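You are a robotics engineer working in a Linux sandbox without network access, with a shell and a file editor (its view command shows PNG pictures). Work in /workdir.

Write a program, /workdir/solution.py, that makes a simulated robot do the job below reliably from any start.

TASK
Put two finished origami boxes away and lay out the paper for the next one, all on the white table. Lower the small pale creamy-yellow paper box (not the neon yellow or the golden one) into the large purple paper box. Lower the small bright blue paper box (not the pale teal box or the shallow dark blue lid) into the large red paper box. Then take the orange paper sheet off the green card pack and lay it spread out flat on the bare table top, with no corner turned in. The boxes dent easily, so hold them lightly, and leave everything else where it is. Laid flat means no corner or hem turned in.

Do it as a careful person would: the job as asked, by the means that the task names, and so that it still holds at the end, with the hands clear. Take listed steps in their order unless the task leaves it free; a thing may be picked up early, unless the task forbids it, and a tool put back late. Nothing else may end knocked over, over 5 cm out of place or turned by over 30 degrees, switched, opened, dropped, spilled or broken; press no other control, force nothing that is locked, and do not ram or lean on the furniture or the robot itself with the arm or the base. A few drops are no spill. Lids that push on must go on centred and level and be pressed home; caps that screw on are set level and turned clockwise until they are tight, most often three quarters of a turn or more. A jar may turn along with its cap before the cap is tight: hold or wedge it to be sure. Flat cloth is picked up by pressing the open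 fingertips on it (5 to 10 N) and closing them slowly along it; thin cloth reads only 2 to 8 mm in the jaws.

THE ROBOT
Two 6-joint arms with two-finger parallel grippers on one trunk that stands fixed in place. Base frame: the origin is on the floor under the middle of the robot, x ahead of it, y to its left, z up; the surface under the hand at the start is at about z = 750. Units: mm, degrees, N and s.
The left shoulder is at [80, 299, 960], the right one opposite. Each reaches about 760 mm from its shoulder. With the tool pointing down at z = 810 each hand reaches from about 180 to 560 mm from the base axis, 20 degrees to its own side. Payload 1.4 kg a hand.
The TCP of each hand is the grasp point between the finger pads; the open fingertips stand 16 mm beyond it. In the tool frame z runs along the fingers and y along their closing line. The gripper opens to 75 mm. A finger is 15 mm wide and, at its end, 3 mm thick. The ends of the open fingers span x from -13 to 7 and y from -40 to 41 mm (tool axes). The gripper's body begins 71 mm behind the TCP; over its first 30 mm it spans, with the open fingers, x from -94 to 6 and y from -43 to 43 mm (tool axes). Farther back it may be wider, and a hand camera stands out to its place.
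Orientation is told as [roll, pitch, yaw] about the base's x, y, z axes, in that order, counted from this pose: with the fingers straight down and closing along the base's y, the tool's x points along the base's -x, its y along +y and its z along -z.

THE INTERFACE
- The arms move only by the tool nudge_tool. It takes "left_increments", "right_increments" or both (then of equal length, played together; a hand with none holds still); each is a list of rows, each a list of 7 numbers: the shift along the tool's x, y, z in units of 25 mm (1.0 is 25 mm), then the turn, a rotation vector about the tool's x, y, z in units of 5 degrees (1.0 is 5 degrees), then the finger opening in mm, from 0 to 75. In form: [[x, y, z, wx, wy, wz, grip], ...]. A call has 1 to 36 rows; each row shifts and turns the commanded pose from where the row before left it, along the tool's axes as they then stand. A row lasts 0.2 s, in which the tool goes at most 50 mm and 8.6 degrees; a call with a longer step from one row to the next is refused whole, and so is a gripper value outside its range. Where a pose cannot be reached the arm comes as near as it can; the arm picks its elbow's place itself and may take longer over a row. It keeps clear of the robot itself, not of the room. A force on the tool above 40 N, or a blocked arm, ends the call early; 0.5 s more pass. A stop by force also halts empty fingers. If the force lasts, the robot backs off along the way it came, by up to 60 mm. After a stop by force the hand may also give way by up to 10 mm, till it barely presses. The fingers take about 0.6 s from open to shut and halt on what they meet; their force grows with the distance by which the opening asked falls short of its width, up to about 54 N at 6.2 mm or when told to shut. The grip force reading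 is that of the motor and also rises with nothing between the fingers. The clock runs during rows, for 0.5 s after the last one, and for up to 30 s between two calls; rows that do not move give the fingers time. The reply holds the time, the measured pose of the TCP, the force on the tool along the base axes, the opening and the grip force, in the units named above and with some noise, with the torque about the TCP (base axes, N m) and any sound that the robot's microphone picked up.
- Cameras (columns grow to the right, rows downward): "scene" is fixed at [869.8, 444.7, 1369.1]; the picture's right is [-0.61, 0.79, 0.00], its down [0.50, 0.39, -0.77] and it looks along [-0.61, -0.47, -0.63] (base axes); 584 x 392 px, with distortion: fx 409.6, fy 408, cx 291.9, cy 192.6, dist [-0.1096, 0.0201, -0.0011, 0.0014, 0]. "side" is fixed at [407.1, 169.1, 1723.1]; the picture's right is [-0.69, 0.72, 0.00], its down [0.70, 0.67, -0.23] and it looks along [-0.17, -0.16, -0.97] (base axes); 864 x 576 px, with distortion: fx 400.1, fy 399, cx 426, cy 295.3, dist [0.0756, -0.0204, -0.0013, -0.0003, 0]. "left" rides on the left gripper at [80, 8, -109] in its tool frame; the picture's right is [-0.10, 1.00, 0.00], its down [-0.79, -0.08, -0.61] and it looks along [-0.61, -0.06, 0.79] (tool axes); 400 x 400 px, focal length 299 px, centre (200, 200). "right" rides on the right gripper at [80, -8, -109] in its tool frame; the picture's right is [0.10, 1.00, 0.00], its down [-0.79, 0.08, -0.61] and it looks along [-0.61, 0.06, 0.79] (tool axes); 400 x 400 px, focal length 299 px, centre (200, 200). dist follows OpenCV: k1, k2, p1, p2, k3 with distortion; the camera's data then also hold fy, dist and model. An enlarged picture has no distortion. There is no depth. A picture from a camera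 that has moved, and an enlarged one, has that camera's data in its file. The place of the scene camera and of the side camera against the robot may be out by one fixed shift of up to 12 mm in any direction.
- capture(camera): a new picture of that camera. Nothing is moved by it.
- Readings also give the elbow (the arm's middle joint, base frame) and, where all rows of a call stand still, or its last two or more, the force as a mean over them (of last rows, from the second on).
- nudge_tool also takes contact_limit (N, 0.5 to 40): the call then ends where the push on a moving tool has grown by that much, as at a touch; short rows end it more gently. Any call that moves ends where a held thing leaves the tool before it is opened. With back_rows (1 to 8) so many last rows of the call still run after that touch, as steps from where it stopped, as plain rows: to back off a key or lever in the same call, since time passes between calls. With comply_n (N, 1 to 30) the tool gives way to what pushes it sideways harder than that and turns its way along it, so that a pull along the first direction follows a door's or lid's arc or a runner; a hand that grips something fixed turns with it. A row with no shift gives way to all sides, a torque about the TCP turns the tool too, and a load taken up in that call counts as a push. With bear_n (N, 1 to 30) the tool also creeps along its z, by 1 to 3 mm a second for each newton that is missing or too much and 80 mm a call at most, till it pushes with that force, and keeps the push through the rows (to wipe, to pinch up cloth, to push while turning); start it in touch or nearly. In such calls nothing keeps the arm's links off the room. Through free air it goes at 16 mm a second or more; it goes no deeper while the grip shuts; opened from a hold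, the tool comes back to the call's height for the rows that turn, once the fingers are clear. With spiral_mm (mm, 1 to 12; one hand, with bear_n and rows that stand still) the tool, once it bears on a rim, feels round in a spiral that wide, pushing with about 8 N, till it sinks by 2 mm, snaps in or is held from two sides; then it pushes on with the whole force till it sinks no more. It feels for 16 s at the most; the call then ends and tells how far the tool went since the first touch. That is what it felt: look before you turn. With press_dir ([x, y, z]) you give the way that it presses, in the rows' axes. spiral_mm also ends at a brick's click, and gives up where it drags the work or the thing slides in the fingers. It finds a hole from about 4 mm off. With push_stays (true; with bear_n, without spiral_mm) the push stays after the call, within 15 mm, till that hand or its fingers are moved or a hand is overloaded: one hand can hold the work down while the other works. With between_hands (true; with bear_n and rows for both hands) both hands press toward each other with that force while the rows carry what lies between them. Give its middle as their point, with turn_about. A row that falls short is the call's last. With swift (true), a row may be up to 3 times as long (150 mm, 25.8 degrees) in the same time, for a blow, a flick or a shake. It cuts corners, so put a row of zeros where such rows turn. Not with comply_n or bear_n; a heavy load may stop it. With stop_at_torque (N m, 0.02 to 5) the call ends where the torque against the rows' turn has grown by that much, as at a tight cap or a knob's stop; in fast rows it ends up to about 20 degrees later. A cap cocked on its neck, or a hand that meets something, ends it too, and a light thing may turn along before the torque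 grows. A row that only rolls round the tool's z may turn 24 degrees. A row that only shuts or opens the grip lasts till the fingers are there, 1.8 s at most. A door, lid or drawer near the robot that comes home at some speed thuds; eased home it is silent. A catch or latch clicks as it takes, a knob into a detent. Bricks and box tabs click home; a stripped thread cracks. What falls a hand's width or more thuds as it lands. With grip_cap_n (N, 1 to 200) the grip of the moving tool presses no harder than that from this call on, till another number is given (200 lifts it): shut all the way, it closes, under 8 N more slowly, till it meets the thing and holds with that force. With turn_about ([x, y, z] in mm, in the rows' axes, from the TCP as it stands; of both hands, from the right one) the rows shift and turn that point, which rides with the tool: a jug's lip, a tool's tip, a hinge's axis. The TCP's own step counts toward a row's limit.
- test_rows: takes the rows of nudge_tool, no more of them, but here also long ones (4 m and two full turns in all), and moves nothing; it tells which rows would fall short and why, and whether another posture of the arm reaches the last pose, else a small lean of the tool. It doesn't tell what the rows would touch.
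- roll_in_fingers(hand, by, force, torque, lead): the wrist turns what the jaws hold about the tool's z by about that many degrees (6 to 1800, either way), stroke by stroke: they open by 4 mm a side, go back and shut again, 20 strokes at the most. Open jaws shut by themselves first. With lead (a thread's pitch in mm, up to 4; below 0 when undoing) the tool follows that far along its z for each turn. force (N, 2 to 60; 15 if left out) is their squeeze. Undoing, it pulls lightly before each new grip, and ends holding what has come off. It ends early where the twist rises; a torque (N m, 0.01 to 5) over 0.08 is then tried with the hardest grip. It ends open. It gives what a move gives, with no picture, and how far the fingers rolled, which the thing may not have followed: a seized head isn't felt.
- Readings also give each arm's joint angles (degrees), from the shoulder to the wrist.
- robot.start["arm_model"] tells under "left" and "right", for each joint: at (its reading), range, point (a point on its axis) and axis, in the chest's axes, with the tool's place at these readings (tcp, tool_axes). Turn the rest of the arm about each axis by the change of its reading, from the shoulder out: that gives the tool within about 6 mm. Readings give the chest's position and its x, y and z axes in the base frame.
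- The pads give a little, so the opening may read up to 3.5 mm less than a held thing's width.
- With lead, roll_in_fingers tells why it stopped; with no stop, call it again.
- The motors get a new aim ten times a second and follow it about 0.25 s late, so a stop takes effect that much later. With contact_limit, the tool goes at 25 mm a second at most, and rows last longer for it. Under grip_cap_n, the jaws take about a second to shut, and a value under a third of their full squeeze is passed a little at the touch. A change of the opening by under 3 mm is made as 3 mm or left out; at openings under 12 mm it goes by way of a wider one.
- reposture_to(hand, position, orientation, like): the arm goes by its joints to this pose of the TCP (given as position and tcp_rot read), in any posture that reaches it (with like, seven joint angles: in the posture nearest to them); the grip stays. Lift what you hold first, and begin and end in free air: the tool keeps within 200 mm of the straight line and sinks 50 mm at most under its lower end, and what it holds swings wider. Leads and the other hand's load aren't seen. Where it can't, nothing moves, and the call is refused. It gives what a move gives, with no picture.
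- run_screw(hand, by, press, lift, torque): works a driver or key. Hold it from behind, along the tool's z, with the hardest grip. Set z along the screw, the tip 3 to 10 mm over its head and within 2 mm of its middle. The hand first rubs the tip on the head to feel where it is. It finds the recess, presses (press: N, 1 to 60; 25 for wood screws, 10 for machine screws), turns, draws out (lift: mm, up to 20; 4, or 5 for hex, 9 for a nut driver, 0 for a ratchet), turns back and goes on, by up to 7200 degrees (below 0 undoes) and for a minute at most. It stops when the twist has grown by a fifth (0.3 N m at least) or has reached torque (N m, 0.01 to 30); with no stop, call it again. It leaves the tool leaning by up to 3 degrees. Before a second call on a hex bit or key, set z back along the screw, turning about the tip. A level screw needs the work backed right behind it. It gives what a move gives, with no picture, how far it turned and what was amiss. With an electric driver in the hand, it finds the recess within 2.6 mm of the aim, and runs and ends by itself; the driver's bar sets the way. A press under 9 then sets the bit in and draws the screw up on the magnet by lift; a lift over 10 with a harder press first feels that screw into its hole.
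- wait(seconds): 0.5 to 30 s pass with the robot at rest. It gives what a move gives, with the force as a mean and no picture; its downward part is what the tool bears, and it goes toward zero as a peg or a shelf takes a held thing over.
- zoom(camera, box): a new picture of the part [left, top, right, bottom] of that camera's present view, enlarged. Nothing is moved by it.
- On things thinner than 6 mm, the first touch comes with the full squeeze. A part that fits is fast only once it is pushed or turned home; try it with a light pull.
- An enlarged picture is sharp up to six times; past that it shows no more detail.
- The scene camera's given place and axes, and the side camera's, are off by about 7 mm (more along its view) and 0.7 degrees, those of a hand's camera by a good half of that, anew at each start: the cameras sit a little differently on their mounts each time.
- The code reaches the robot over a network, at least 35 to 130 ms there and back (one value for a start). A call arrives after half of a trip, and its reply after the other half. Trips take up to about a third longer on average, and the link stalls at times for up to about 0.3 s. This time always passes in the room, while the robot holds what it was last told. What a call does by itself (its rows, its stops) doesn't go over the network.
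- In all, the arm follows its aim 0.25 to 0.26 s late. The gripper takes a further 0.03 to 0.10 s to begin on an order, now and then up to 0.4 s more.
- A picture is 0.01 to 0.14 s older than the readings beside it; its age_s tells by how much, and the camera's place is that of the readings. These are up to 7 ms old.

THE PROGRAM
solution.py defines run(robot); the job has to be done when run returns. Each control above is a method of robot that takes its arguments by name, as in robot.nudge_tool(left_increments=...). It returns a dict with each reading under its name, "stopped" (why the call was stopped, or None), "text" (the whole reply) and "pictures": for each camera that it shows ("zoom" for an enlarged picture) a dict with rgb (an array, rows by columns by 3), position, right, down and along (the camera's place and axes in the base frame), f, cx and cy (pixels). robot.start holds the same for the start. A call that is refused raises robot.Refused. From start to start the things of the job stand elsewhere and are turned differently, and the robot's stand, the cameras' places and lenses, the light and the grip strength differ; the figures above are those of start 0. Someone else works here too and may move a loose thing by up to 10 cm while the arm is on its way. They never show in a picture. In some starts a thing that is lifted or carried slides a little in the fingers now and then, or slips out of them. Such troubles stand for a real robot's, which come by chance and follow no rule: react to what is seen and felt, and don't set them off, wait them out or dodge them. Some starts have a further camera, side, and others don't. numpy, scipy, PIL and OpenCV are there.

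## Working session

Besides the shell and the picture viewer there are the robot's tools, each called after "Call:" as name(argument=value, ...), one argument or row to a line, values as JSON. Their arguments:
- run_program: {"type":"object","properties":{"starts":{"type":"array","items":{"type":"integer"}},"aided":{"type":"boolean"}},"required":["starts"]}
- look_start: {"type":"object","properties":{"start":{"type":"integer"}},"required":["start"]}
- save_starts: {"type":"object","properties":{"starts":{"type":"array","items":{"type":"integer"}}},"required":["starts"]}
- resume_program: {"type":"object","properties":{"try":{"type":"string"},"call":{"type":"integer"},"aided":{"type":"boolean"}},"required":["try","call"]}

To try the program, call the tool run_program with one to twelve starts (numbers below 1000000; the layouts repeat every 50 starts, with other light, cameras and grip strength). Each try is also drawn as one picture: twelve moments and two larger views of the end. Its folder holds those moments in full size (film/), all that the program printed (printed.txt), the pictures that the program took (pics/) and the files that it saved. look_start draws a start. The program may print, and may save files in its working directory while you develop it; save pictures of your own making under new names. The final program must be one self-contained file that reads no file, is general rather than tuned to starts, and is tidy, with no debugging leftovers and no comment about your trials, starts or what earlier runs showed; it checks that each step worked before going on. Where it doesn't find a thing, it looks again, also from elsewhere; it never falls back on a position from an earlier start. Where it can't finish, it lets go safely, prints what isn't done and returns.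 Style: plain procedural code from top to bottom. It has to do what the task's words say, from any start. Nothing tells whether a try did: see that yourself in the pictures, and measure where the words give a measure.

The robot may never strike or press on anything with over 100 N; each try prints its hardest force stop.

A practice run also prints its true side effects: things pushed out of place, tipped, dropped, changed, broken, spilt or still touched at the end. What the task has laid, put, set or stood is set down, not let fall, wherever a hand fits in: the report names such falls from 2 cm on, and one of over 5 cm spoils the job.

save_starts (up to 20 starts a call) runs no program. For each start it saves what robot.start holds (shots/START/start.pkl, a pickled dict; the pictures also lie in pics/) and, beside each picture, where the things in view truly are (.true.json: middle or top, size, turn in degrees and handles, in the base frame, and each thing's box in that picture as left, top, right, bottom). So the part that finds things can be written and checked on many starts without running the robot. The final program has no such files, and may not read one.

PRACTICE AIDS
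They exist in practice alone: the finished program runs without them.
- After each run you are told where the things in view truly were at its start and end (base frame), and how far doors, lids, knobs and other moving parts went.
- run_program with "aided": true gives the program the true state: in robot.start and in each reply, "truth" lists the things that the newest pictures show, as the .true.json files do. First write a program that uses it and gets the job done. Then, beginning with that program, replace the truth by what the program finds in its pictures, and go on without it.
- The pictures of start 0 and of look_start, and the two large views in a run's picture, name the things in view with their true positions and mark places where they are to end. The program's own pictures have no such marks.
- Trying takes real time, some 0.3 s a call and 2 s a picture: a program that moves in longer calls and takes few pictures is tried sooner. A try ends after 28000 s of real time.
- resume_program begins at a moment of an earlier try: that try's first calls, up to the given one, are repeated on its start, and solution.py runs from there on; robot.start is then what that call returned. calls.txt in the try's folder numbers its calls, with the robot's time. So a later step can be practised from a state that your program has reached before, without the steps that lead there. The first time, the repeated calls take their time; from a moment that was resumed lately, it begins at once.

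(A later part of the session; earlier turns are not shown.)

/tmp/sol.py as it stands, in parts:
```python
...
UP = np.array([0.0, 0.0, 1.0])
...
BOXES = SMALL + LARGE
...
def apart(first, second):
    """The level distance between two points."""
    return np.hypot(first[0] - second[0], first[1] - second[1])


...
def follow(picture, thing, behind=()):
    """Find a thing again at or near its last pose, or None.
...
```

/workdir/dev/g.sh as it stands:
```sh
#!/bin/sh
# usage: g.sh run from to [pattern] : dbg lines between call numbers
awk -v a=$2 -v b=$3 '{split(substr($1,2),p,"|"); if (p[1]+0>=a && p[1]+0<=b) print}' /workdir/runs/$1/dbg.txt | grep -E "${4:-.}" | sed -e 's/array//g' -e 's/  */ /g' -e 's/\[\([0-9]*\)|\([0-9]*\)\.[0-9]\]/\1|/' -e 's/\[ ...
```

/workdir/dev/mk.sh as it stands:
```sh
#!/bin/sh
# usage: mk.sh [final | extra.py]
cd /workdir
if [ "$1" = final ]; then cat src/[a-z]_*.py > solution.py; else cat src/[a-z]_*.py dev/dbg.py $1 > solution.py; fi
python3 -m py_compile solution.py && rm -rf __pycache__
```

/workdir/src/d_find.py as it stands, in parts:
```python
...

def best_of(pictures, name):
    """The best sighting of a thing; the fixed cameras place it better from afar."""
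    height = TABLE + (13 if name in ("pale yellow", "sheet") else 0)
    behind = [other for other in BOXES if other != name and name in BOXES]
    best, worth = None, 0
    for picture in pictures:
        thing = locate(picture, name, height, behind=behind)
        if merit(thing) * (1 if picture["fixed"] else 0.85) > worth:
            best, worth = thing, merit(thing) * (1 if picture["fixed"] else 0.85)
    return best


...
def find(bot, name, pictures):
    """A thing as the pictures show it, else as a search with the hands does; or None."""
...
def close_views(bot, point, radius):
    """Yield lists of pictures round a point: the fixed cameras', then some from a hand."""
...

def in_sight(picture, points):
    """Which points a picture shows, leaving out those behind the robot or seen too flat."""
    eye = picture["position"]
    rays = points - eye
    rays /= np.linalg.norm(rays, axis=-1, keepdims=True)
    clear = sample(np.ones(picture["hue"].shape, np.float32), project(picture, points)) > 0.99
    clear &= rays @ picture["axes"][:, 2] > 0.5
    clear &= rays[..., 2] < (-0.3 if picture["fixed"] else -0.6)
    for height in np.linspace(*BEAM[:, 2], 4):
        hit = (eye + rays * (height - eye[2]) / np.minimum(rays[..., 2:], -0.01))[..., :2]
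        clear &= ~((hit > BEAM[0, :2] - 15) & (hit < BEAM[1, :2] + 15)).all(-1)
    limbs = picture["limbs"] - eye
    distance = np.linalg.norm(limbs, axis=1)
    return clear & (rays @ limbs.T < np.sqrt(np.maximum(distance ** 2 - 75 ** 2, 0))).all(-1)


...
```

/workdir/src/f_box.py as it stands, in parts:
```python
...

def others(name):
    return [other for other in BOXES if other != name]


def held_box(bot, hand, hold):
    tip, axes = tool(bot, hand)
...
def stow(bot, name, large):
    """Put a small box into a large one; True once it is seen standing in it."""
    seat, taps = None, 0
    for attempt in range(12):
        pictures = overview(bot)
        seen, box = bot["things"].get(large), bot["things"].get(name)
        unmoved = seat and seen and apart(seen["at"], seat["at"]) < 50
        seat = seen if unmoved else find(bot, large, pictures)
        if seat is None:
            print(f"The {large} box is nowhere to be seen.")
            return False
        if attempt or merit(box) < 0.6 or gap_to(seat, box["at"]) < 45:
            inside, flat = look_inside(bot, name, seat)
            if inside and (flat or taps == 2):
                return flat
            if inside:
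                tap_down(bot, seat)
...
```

Call:
run_program(
  starts=[4061,4161,4211,4196,4261,4246],
)

```text
start 4061: the program ran to its end; ended at 436 s after 228 calls; force stops 0; side effects: none; picture: runs/047_start4061/film.png
truly, at the start (base frame, mm): pale yellow paper box middle [554.0, -297.0, 788.0], turned -110.0 degrees; purple large paper box middle [395.0, -115.0, 768.0], turned 154.0 degrees; blue paper box middle [530.0, -271.0, 763.0], turned -109.0 degrees; red large paper box middle [218.0, -150.0, 768.0], turned -41.0 degrees; orange paper sheet middle [163.0, -346.0, 763.0], its own corners [[155.0, -241.0, 763.0], [57.0, -354.0, 763.0], [170.0, -452.0, 763.0], [268.0, -339.0, 763.0]], 100% lying open; white craft table top [311.0, -382.0, 750.0], turned -135.0 degrees; pale green paper sheet middle [367.0, -438.0, 751.0], its own corners [[372.0, -332.0, 752.0], [262.0, -434.0, 754.0], [363.0, -544.0, 750.0], [473.0, -443.0, 750.0]], 100% lying open; sealed card pack middle [163.0, -346.0, 756.0], turned -135.0 degrees; pale teal paper box middle [511.0, -494.0, 788.0], turned -93.0 degrees; green paper box middle [478.0, -524.0, 763.0], turned -166.0 degrees; hot pink paper box middle [536.0, -452.0, 763.0], turned -152.0 degrees; golden yellow paper box middle [405.0, -592.0, 763.0], turned -180.0 degrees; neon yellow paper box middle [571.0, -342.0, 763.0], turned -107.0 degrees; bone folder middle [159.0, -661.0, 753.0], turned -51.0 degrees; coat button middle [594.0, -156.0, 752.0], turned -106.0 degrees; coat button middle [651.0, -212.0, 752.0], turned -48.0 degrees
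truly, at the end (base frame, mm): pale yellow paper box middle [392.0, -120.0, 764.0], turned -26.0 degrees; purple large paper box middle [397.0, -117.0, 768.0], turned 155.0 degrees; blue paper box middle [215.0, -152.0, 764.0], turned -41.0 degrees; red large paper box middle [218.0, -150.0, 768.0], turned -41.0 degrees; orange paper sheet middle [217.0, -549.0, 750.0], its own corners [[214.0, -443.0, 750.0], [111.0, -552.0, 750.0], [220.0, -655.0, 750.0], [323.0, -546.0, 750.0]], 100% lying open; white craft table top [311.0, -382.0, 750.0], turned -135.0 degrees; sealed card pack middle [163.0, -347.0, 756.0], turned -135.0 degrees; pale green paper sheet middle [367.0, -438.0, 751.0], its own corners [[372.0, -332.0, 752.0], [262.0, -434.0, 754.0], [363.0, -544.0, 750.0], [473.0, -443.0, 750.0]], 100% lying open; golden yellow paper box middle [405.0, -592.0, 763.0], turned -180.0 degrees; bone folder middle [159.0, -661.0, 753.0], turned -51.0 degrees; pale teal paper box middle [511.0, -494.0, 788.0], turned -93.0 degrees; green paper box middle [478.0, -524.0, 763.0], turned -166.0 degrees; hot pink paper box middle [536.0, -452.0, 763.0], turned -152.0 degrees; neon yellow paper box middle [571.0, -342.0, 763.0], turned -107.0 degrees
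The right hand: stopped in row 5 (right hand): the held thing left the tool; the commanded pose is now the measured one

start 4161: the program ran to its end; ended at 336 s after 170 calls; force stops 0; side effects: none; picture: runs/047_start4161/film.png
truly, at the start (base frame, mm): pale yellow paper box middle [554.0, -297.0, 788.0], turned -110.0 degrees; purple large paper box middle [395.0, -115.0, 768.0], turned 154.0 degrees; blue paper box middle [530.0, -271.0, 763.0], turned -109.0 degrees; red large paper box middle [218.0, -150.0, 768.0], turned -41.0 degrees; orange paper sheet middle [163.0, -346.0, 763.0], its own corners [[155.0, -241.0, 763.0], [57.0, -354.0, 763.0], [170.0, -452.0, 763.0], [269.0, -339.0, 763.0]], 100% lying open; white craft table top [311.0, -382.0, 750.0], turned -135.0 degrees; sealed card pack middle [163.0, -346.0, 756.0], turned -135.0 degrees; pale green paper sheet middle [367.0, -438.0, 751.0], its own corners [[372.0, -332.0, 752.0], [262.0, -434.0, 754.0], [363.0, -544.0, 750.0], [473.0, -443.0, 750.0]], 100% lying open; pale teal paper box middle [511.0, -494.0, 788.0], turned -93.0 degrees; green paper box middle [478.0, -524.0, 763.0], turned -166.0 degrees; golden yellow paper box middle [405.0, -592.0, 763.0], turned -180.0 degrees; hot pink paper box middle [536.0, -452.0, 763.0], turned -152.0 degrees; neon yellow paper box middle [571.0, -342.0, 763.0], turned -107.0 degrees; bone folder middle [159.0, -661.0, 753.0], turned -51.0 degrees; coat button middle [594.0, -155.0, 752.0], turned -106.0 degrees; coat button middle [619.0, -95.0, 752.0], turned -69.0 degrees
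truly, at the end (base frame, mm): pale yellow paper box middle [390.0, -118.0, 764.0], turned -26.0 degrees; purple large paper box middle [396.0, -116.0, 768.0], turned 155.0 degrees; blue paper box middle [216.0, -152.0, 764.0], turned -42.0 degrees; red large paper box middle [219.0, -150.0, 768.0], turned -41.0 degrees; orange paper sheet middle [218.0, -542.0, 750.0], its own corners [[213.0, -436.0, 750.0], [113.0, -548.0, 750.0], [224.0, -648.0, 750.0], [324.0, -537.0, 750.0]], 100% lying open; white craft table top [311.0, -382.0, 750.0], turned -135.0 degrees; sealed card pack middle [163.0, -346.0, 756.0], turned -135.0 degrees; pale green paper sheet middle [367.0, -438.0, 751.0], its own corners [[372.0, -332.0, 752.0], [262.0, -434.0, 754.0], [363.0, -544.0, 750.0], [473.0, -443.0, 750.0]], 100% lying open; golden yellow paper box middle [405.0, -592.0, 763.0], turned -180.0 degrees; bone folder middle [159.0, -661.0, 753.0], turned -51.0 degrees; pale teal paper box middle [511.0, -494.0, 788.0], turned -93.0 degrees; green paper box middle [478.0, -524.0, 763.0], turned -166.0 degrees; hot pink paper box middle [536.0, -452.0, 763.0], turned -152.0 degrees; neon yellow paper box middle [571.0, -342.0, 763.0], turned -107.0 degrees

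start 4211: the program ran to its end; ended at 411 s after 232 calls; force stops 0; side effects: none; picture: runs/047_start4211/film.png
truly, at the start (base frame, mm): pale yellow paper box middle [554.0, -297.0, 788.0], turned -110.0 degrees; purple large paper box middle [395.0, -115.0, 768.0], turned 154.0 degrees; blue paper box middle [530.0, -271.0, 763.0], turned -109.0 degrees; red large paper box middle [218.0, -150.0, 768.0], turned -41.0 degrees; orange paper sheet middle [163.0, -346.0, 763.0], its own corners [[155.0, -241.0, 763.0], [57.0, -354.0, 763.0], [170.0, -452.0, 763.0], [269.0, -339.0, 763.0]], 100% lying open; white craft table top [311.0, -382.0, 750.0], turned -135.0 degrees; sealed card pack middle [163.0, -346.0, 756.0], turned -135.0 degrees; pale green paper sheet middle [367.0, -438.0, 751.0], its own corners [[372.0, -332.0, 752.0], [262.0, -434.0, 754.0], [363.0, -544.0, 750.0], [473.0, -443.0, 750.0]], 100% lying open; pale teal paper box middle [511.0, -494.0, 788.0], turned -93.0 degrees; neon yellow paper box middle [571.0, -342.0, 763.0], turned -107.0 degrees; hot pink paper box middle [536.0, -452.0, 763.0], turned -152.0 degrees; green paper box middle [478.0, -524.0, 763.0], turned -166.0 degrees; golden yellow paper box middle [405.0, -592.0, 763.0], turned -180.0 degrees; coat button middle [594.0, -155.0, 752.0], turned -106.0 degrees; coat button middle [619.0, -95.0, 752.0], turned -69.0 degrees
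truly, at the end (base frame, mm): pale yellow paper box middle [391.0, -118.0, 764.0], turned -25.0 degrees; purple large paper box middle [397.0, -117.0, 768.0], turned 155.0 degrees; blue paper box middle [216.0, -151.0, 764.0], turned -42.0 degrees; red large paper box middle [218.0, -150.0, 768.0], turned -41.0 degrees; orange paper sheet middle [224.0, -548.0, 750.0], its own corners [[219.0, -442.0, 750.0], [118.0, -552.0, 750.0], [228.0, -654.0, 750.0], [330.0, -543.0, 750.0]], 100% lying open; white craft table top [311.0, -382.0, 750.0], turned -135.0 degrees; pale green paper sheet middle [367.0, -438.0, 751.0], its own corners [[372.0, -332.0, 752.0], [262.0, -434.0, 754.0], [363.0, -544.0, 750.0], [473.0, -443.0, 750.0]], 100% lying open; sealed card pack middle [163.0, -347.0, 756.0], turned -135.0 degrees; golden yellow paper box middle [405.0, -592.0, 763.0], turned -180.0 degrees; pale teal paper box middle [511.0, -494.0, 788.0], turned -93.0 degrees; bone folder middle [159.0, -661.0, 753.0], turned -51.0 degrees; green paper box middle [478.0, -524.0, 763.0], turned -166.0 degrees; hot pink paper box middle [536.0, -452.0, 763.0], turned -152.0 degrees; neon yellow paper box middle [570.0, -342.0, 763.0], turned -107.0 degrees

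start 4196: the program ran to its end; ended at 445 s after 247 calls; force stops 0; side effects: none; picture: runs/047_start4196/film.png
truly, at the start (base frame, mm): pale yellow paper box middle [554.0, -226.0, 788.0], turned -110.0 degrees; purple large paper box middle [566.0, 234.0, 768.0], turned -110.0 degrees; blue paper box middle [530.0, -200.0, 763.0], turned -109.0 degrees; red large paper box middle [356.0, -34.0, 768.0], turned 80.0 degrees; orange paper sheet middle [163.0, -276.0, 763.0], its own corners [[155.0, -170.0, 763.0], [57.0, -283.0, 763.0], [170.0, -382.0, 763.0], [268.0, -268.0, 763.0]], 100% lying open; white craft table top [311.0, -311.0, 750.0], turned -135.0 degrees; pale green paper sheet middle [367.0, -367.0, 751.0], its own corners [[372.0, -261.0, 752.0], [262.0, -363.0, 754.0], [363.0, -473.0, 750.0], [473.0, -372.0, 750.0]], 100% lying open; sealed card pack middle [163.0, -276.0, 756.0], turned -135.0 degrees; neon yellow paper box middle [571.0, -271.0, 763.0], turned -107.0 degrees; pale teal paper box middle [511.0, -423.0, 788.0], turned -93.0 degrees; hot pink paper box middle [536.0, -381.0, 763.0], turned -152.0 degrees; green paper box middle [478.0, -453.0, 763.0], turned -166.0 degrees; coat button middle [594.0, -85.0, 752.0], turned -106.0 degrees; golden yellow paper box middle [405.0, -521.0, 763.0], turned -180.0 degrees; coat button middle [651.0, -141.0, 752.0], turned -48.0 degrees; coat button middle [619.0, -25.0, 752.0], turned -69.0 degrees
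truly, at the end (base frame, mm): pale yellow paper box middle [563.0, 237.0, 764.0], turned -18.0 degrees; purple large paper box middle [565.0, 233.0, 768.0], turned -110.0 degrees; blue paper box middle [355.0, -35.0, 764.0], turned -100.0 degrees; red large paper box middle [354.0, -32.0, 768.0], turned 82.0 degrees; orange paper sheet middle [242.0, -490.0, 750.0], its own corners [[248.0, -384.0, 750.0], [136.0, -483.0, 750.0], [235.0, -596.0, 750.0], [347.0, -497.0, 750.0]], 100% lying open; white craft table top [311.0, -311.0, 750.0], turned -135.0 degrees; pale green paper sheet middle [367.0, -367.0, 751.0], its own corners [[372.0, -261.0, 752.0], [262.0, -363.0, 754.0], [363.0, -473.0, 750.0], [473.0, -372.0, 750.0]], 100% lying open; golden yellow paper box middle [405.0, -521.0, 763.0], turned -180.0 degrees; sealed card pack middle [163.0, -276.0, 756.0], turned -135.0 degrees; bone folder middle [159.0, -590.0, 753.0], turned -51.0 degrees; green paper box middle [478.0, -453.0, 763.0], turned -166.0 degrees; pale teal paper box middle [511.0, -423.0, 788.0], turned -93.0 degrees; rubber stamp middle [248.0, -742.0, 789.0], turned -125.0 degrees; hot pink paper box middle [536.0, -381.0, 763.0], turned -152.0 degrees; white paper lid middle [530.0, -615.0, 759.0], turned -144.0 degrees; glue stick cap middle [347.0, -813.0, 830.0], turned -135.0 degrees

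start 4261: the program ran to its end; ended at 382 s after 197 calls; force stops 0; side effects: none; picture: runs/047_start4261/film.png
truly, at the start (base frame, mm): pale yellow paper box middle [554.0, -297.0, 788.0], turned -110.0 degrees; purple large paper box middle [395.0, -115.0, 768.0], turned 154.0 degrees; blue paper box middle [530.0, -271.0, 763.0], turned -109.0 degrees; red large paper box middle [218.0, -150.0, 768.0], turned -41.0 degrees; orange paper sheet middle [163.0, -346.0, 763.0], its own corners [[155.0, -241.0, 763.0], [57.0, -354.0, 763.0], [170.0, -452.0, 763.0], [269.0, -339.0, 763.0]], 100% lying open; white craft table top [311.0, -382.0, 750.0], turned -135.0 degrees; pale green paper sheet middle [367.0, -438.0, 751.0], its own corners [[372.0, -332.0, 752.0], [262.0, -434.0, 754.0], [363.0, -544.0, 750.0], [473.0, -443.0, 750.0]], 100% lying open; sealed card pack middle [163.0, -346.0, 756.0], turned -135.0 degrees; pale teal paper box middle [511.0, -494.0, 788.0], turned -93.0 degrees; golden yellow paper box middle [405.0, -592.0, 763.0], turned -180.0 degrees; green paper box middle [478.0, -524.0, 763.0], turned -166.0 degrees; hot pink paper box middle [536.0, -452.0, 763.0], turned -152.0 degrees; neon yellow paper box middle [571.0, -342.0, 763.0], turned -107.0 degrees; bone folder middle [159.0, -661.0, 753.0], turned -51.0 degrees; coat button middle [594.0, -155.0, 752.0], turned -106.0 degrees; coat button middle [619.0, -95.0, 752.0], turned -69.0 degrees
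truly, at the end (base frame, mm): pale yellow paper box middle [397.0, -112.0, 764.0], turned -26.0 degrees; purple large paper box middle [401.0, -109.0, 768.0], turned 154.0 degrees; blue paper box middle [215.0, -152.0, 764.0], turned -41.0 degrees; red large paper box middle [218.0, -150.0, 768.0], turned -41.0 degrees; orange paper sheet middle [437.0, -270.0, 750.0], its own corners [[423.0, -165.0, 750.0], [332.0, -285.0, 750.0], [452.0, -376.0, 750.0], [543.0, -256.0, 750.0]], 100% lying open; white craft table top [311.0, -382.0, 750.0], turned -135.0 degrees; sealed card pack middle [163.0, -346.0, 756.0], turned -135.0 degrees; pale green paper sheet middle [367.0, -438.0, 751.0], its own corners [[372.0, -332.0, 752.0], [262.0, -434.0, 754.0], [363.0, -544.0, 750.0], [473.0, -443.0, 750.0]], 100% lying open; golden yellow paper box middle [405.0, -592.0, 763.0], turned -180.0 degrees; pale teal paper box middle [511.0, -494.0, 788.0], turned -93.0 degrees; bone folder middle [159.0, -661.0, 753.0], turned -51.0 degrees; green paper box middle [478.0, -524.0, 763.0], turned -166.0 degrees; hot pink paper box middle [536.0, -452.0, 763.0], turned -152.0 degrees; neon yellow paper box middle [570.0, -342.0, 763.0], turned -107.0 degrees

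start 4246: the program ran to its end; ended at 785 s after 401 calls; force stops 0; side effects: none; picture: runs/047_start4246/film.png
truly, at the start (base frame, mm): pale yellow paper box middle [554.0, -226.0, 788.0], turned -110.0 degrees; purple large paper box middle [566.0, 234.0, 768.0], turned -110.0 degrees; blue paper box middle [530.0, -200.0, 763.0], turned -109.0 degrees; red large paper box middle [356.0, -34.0, 768.0], turned 79.0 degrees; orange paper sheet middle [163.0, -276.0, 763.0], its own corners [[155.0, -170.0, 763.0], [57.0, -283.0, 763.0], [170.0, -382.0, 763.0], [268.0, -268.0, 763.0]], 100% lying open; white craft table top [311.0, -311.0, 750.0], turned -135.0 degrees; bone folder middle [159.0, -590.0, 753.0], turned -51.0 degrees; golden yellow paper box middle [405.0, -521.0, 763.0], turned -180.0 degrees; pale green paper sheet middle [367.0, -367.0, 751.0], its own corners [[372.0, -261.0, 752.0], [262.0, -363.0, 754.0], [363.0, -473.0, 750.0], [473.0, -372.0, 750.0]], 100% lying open; rubber stamp middle [247.0, -742.0, 789.0], turned -125.0 degrees; sealed card pack middle [163.0, -276.0, 756.0], turned -135.0 degrees; green paper box middle [478.0, -453.0, 763.0], turned -166.0 degrees; pale teal paper box middle [511.0, -423.0, 788.0], turned -93.0 degrees; glue stick cap middle [346.0, -813.0, 830.0], turned -135.0 degrees; dark blue paper lid middle [460.0, -700.0, 759.0], turned -123.0 degrees; glue stick middle [346.0, -813.0, 792.0], turned -135.0 degrees
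truly, at the end (base frame, mm): pale yellow paper box middle [566.0, 237.0, 764.0], turned -18.0 degrees; purple large paper box middle [565.0, 233.0, 768.0], turned -110.0 degrees; blue paper box middle [356.0, -32.0, 764.0], turned -100.0 degrees; red large paper box middle [353.0, -28.0, 768.0], turned 83.0 degrees; orange paper sheet middle [243.0, -505.0, 750.0], its own corners [[283.0, -407.0, 750.0], [145.0, -465.0, 750.0], [203.0, -603.0, 750.0], [341.0, -545.0, 750.0]], 100% lying open; white craft table top [311.0, -311.0, 750.0], turned -135.0 degrees; pale green paper sheet middle [367.0, -367.0, 751.0], its own corners [[372.0, -261.0, 752.0], [262.0, -363.0, 754.0], [363.0, -473.0, 750.0], [473.0, -372.0, 750.0]], 100% lying open; golden yellow paper box middle [405.0, -521.0, 763.0], turned -180.0 degrees; sealed card pack middle [163.0, -276.0, 756.0], turned -135.0 degrees; bone folder middle [159.0, -590.0, 753.0], turned -51.0 degrees; green paper box middle [478.0, -453.0, 763.0], turned -166.0 degrees; pale teal paper box middle [511.0, -423.0, 788.0], turned -93.0 degrees; rubber stamp middle [247.0, -742.0, 789.0], turned -125.0 degrees; hot pink paper box middle [536.0, -381.0, 763.0], turned -152.0 degrees; white paper lid middle [530.0, -615.0, 759.0], turned -144.0 degrees; glue stick cap middle [346.0, -813.0, 830.0], turned -135.0 degrees
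```

```bash
cd /workdir && sh dev/g.sh 047_start4246 0 500 "PLAN|APPROACH|LIFT|LOWER|STOW|STROKE|follow.*sheet|follow.*None|INSP|find" 110 | uniq -f1 | head -70; grep -h -B1 -A1 "left the tool\|stopped in row" runs/04[567]*/dbg.txt | grep -A1 STOPPED | grep -v "^--" | sed -e 's/array//g' -e 's/  */ /g' -e 's/STOPPED stopped in//' -e 's/(.* hand).*//' | cut -c1-130
```

```text
4| find purple [565.9 223.9 761.3] yaw -20 up [0. -0.] m 0.93 s 0.98 
4| find py [548.1 -249.7 765.8] yaw -19 up [-0. 0.] m 0.92 s 0.95 
4| PLAN py right h 71 side 1 lean 6 cost 0.02 ('pale yellow', ([465., 0., 750.]))
14| APPROACH True True
24| LIFT ok
37| LOWER True held
54| STOWED False False 
54| find py [466.8 -25.8 757.4] yaw 36 up [0.1 -0.1] m 0.87 s 0.94 
54| PLAN py left h -54 side -1 lean 18 cost 0.14 ('purple', ([566.1, 223.8, 761.6]))
68| APPROACH True True
74| LIFT ok
85| LOWER True held
101| STOWED True True 
101| === STOW py True
103| find red [362.1 -24.3 748.8] yaw -10 up [-0.1 -0.2] m 0.92 s 0.97 
103| find blue [528.8 -218.2 748.6] yaw -18 up [-0.1 -0.] m 0.90 s 0.95 
103| PLAN blue right h 72 side 1 lean 0 cost 0.00 ('red', ([362.1, -24.3, 748.8]))
113| APPROACH True True
139| LIFT ok
151| LOWER True held
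201| find red [350.5 -22.2 738.8] yaw -10 up [0.9 -2.1] m 0.87 s 0.46 
203| STOWED True True 
203| === STOW blue True
207| find sheet [156.2 -303.1 765.1] yaw -40 up [0.1 0.3] m 0.91 s 0.74 
209| STROKE ('right', 0, 25, ([181.3, -270.5, 762.5]), ([198.9, -319.9, 762.5]), 6, 364)
215| STROKE ('right', 0, 25, ([190.7, -301.5, 762.5]), ([238.9, -271.3, 762.5]), 7, 357)
228| STROKE ('right', 0, 25, ([190.7, -301.5, 762.5]), ([238.9, -271.3, 762.5]), 7, 285)
231| follow #78 sheet [164. -271.2 758.] yaw -44 up [-1. 0.4] m 0.85 s 0.45 
231| STROKE ('right', 0, 25, ([190.1, -239. , 758.]), ([196.3, -302.3, 758.]), 6, 278)
245| find sheet [159.4 -365.6 762.8] yaw -41 up [0.2 -0.1] m 0.92 s 0.78 
247| STROKE ('right', 0, 25, ([189.4, -329.6, 757.6]), ([202.1, -328.8, 757.6]), 2, 309)
250| STROKE ('right', 0, 25, ([189.4, -329.6, 757.6]), ([202.1, -328.8, 757.6]), 2, 308)
252| STROKE ('right', 0, 25, ([189.4, -329.6, 757.6]), ([202.1, -328.8, 757.6]), 2, 307)
267| follow #93 sheet [166.3 -332.2 753.1] yaw 44 up [-1.1 3.2] m 0.84 s 0.51 
271| find sheet [159.4 -365.7 762.7] yaw -42 up [0.2 -0.1] m 0.92 s 0.78 
273| STROKE ('right', 0, 25, ([189.4, -329.6, 757.6]), ([202.1, -328.8, 757.6]), 2, 308)
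276| STROKE ('right', 0, 25, ([189.4, -329.6, 757.6]), ([202.1, -328.8, 757.6]), 2, 307)
294| follow #108 sheet [166.6 -332.2 752.8] yaw 44 up [-1.1 3.2] m 0.85 s 0.51 
294| STROKE ('right', 0, 25, ([182.3, -275.8, 752.8]), ([184.7, -313.9, 752.8]), 4, 177)
306| find sheet [159.5 -400.2 762.9] yaw -44 up [0.1 -0.6] m 0.90 s 0.77 
308| STROKE ('right', 45, 0, ([227.2, -406.9, 755.1]), ([310.1, -527.7, 755.1]), 17, 74)
310| follow #113 sheet [169.7 -370.6 756.7] yaw 41 up [1.5 -1.8] m 0.83 s 0.39 
315| find sheet [159. -400.5 762.3] yaw -44 up [0.1 -0.6] m 0.90 s 0.78 
317| STROKE ('right', 45, 0, ([227.4, -406.8, 755.1]), ([310.3, -527.6, 755.1]), 17, 74)
319| follow #118 sheet [169.4 -370.9 756.8] yaw 41 up [1.4 -1.7] m 0.84 s 0.39 
319| STROKE ('right', -90, 0, ([243.5, -374.7, 756.8]), ([326.4, -495.5, 756.8]), 17, 73)
324| follow #119 sheet [164.3 -372.8 751.1] yaw 41 up [-0.6 -2.6] m 0.97 s 0.53 
324| STROKE ('right', -90, 0, ([244.4, -377.6, 751.1]), ([327.4, -498.4, 751.1]), 17, 73)
343| find sheet [262. -481.8 762.] yaw 25 up [-0.1 -0.1] m 0.86 s 0.90 
345| follow #123 sheet [265.9 -478.7 766.2] yaw 25 up [0.3 0.4] m 0.93 s 0.94 
345| follow #123 None
345| === INSPECT (False, np.False_) 
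347| STROKE ('right', -135, 0, ([252.9, -489.9, 751.8]), ([240.6, -505.8, 751.8]), 3, 91)
350| follow #126 sheet [257.2 -472.2 751.4] yaw 21 up [-2.2 1.4] m 0.87 s 0.83 
350| STROKE ('right', -135, 0, ([259.5, -475.5, 751.4]), ([247.2, -491.4, 751.4]), 3, 91)
362| find sheet [250.8 -496.2 760.9] yaw 25 up [0.1 -0.] m 0.91 s 0.95 
364| follow #130 sheet [255.9 -491.8 766.6] yaw 25 up [0.3 0.4] m 0.98 s 0.99 
364| follow #130 None
364| === INSPECT (False, np.True_) 
366| STROKE ('right', -135, 0, ([242.3, -503.8, 751.7]), ([238.1, -515.8, 751.7]), 2, 85)
368| follow #133 sheet [246.6 -486.3 751.5] yaw 21 up [-2.2 1.6] m 0.96 s 0.92 
368| STROKE ('right', -135, 0, ([248.9, -489.7, 751.5]), ([244.7, -501.8, 751.5]), 2, 85)
380| find sheet [247.9 -506.1 762.4] yaw 24 up [-0. -0.1] m 0.91 s 0.96 
382| follow #137 sheet [251.4 -503.2 766.5] yaw 24 up [0.3 0.4] m 0.98 s 0.99 
382| follow #137 None
382| === INSPECT (False, np.True_) 
384| STROKE ('right', -135, 0, ([237.7, -515.5, 751.4]), ([237.1, -535.6, 751.4]), 3, 63)
387| follow #140 sheet [241.1 -498.1 751.7] yaw 20 up [-2.1 1.7] m 0.96 s 0.92 
387| STROKE ('right', -135, 0, ([243.5, -501.4, 751.7]), ([242.8, -521.5, 751.7]), 3, 63)
399| find sheet [249. -526.4 762.2] yaw 24 up [-0. -0.1] m 0.91 s 0.95 
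[80|126.2] move l [652.4 164.2 766.3] err [ 2.7 2.2 -1.3] [-0.6 -0.6 -0.5]  row 2 
[81|127.2] fingers 6.5 6.9 0.1
[85|131.6] move l [ 399.7 -188.1 826.7] err [ 0.1 1.8 -77.4] [ 0. 0.4 -0.1]  row 4 
[86|133.1] move l [ 399.7 -186.3 826.7] err [ 0.1 -0.5 -77.7] [-0. -0.1 0. ]  row 3 
[89|151.6] move l [ 399.9 -186.8 826.7] err [-0.1 0.2 2.6] [-0. -0.2 0.1] 
[89|141.0] move l [ 401.8 -188.6 828.8] err [ -3.8 4.4 -61.9] [ 0.2 1.5 -0.2]  row 7 
[91|147.5] move l [ 398. -184.2 828.8] err [-0.1 0.4 0.1] [ 0.1 0.2 -0. ] 
[82|115.6] move r [ 234.8 -173.4 789.8] err [4.7 3.1 3.3] [ 0.4 -0.8 0. ]  row 6 
[83|115.6] hold #25 tip in box [ 5.1 -27.3 20.4] pitch 4 F 0.6 blue [ 214.3 -157. 773.7] yaw -40 up [3.1 1.3] m 0.99 s 0.84 
[26|35.5] move r [ 545.6 -322.2 824.5] err [ -5.2 0.1 -30.7] [ 0.3 1.1 -0.1]  row 6 
[28|39.8] move r [ 540.4 -322. 824.5] err [ 0.4 -0.2 0.9] [-0. 0.2 -0.1] 
[64|84.9] move r [ 502. -293.1 826.3] err [ 13.4 0.6 -66.5] [-0.2 0.1 -0. ]  row 2 
[66|91.7] move r [ 502.1 -292.8 826.3] err [ 0.4 -0.3 0.5] [ 0.1 0.1 -0. ] 
[26|37.6] move r [ 544.8 -321.3 823.3] err [ -5.8 0.2 -36.2] [ 0.6 1.7 -0.2]  row 5 
[28|42.4] move r [ 539.1 -321.1 823.3] err [-0.3 -0.9 0.5] [ 0. 0.1 -0. ] 
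```

```bash
cd /workdir && python3 - <<'E'
def sub(path, old, new, n=1):
    s=open(path).read(); assert s.count(old)==n,(path,old,s.count(old)); open(path,'w').write(s.replace(old,new))
sub('src/f_box.py','''def others(name):
    return [other for other in BOXES if other != name]


''','')
sub('src/d_find.py','''def best_of(pictures, name):''','''def others(name):
    return [other for other in BOXES if other != name]


def best_of(pictures, name):''')
sub('src/d_find.py','''    behind = [other for other in BOXES if other != name and name in BOXES]
''','''    behind = others(name) if name in BOXES else ()
''')
sub('src/d_find.py','''def in_sight(picture, points):''','''def find_again(bot, box, pictures):
    """A box seen before: in the overview, else in enlarged pictures, else by a search."""
    name = box["name"]
    seen = bot["things"].get(name)
    if seen is None or apart(seen["at"], box["at"]) > 50:
        closer = next(close_views(bot, box["at"] + UP * 20, 110))
        seen = max([None] + [follow(picture, box, others(name)) for picture in closer], key=merit)
    return seen or find(bot, name, pictures)


def in_sight(picture, points):''')
sub('src/f_box.py','''        seen, box = bot["things"].get(large), bot["things"].get(name)
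        unmoved = seat and seen and apart(seen["at"], seat["at"]) < 50
        seat = seen if unmoved else find(bot, large, pictures)
''','''        box = bot["things"].get(name)
        seat = find_again(bot, seat, pictures) if seat else find(bot, large, pictures)
''')
E
sh dev/mk.sh; awk 'length>100{print FILENAME": "FNR}' src/*.py
```

```text
(no output)
```

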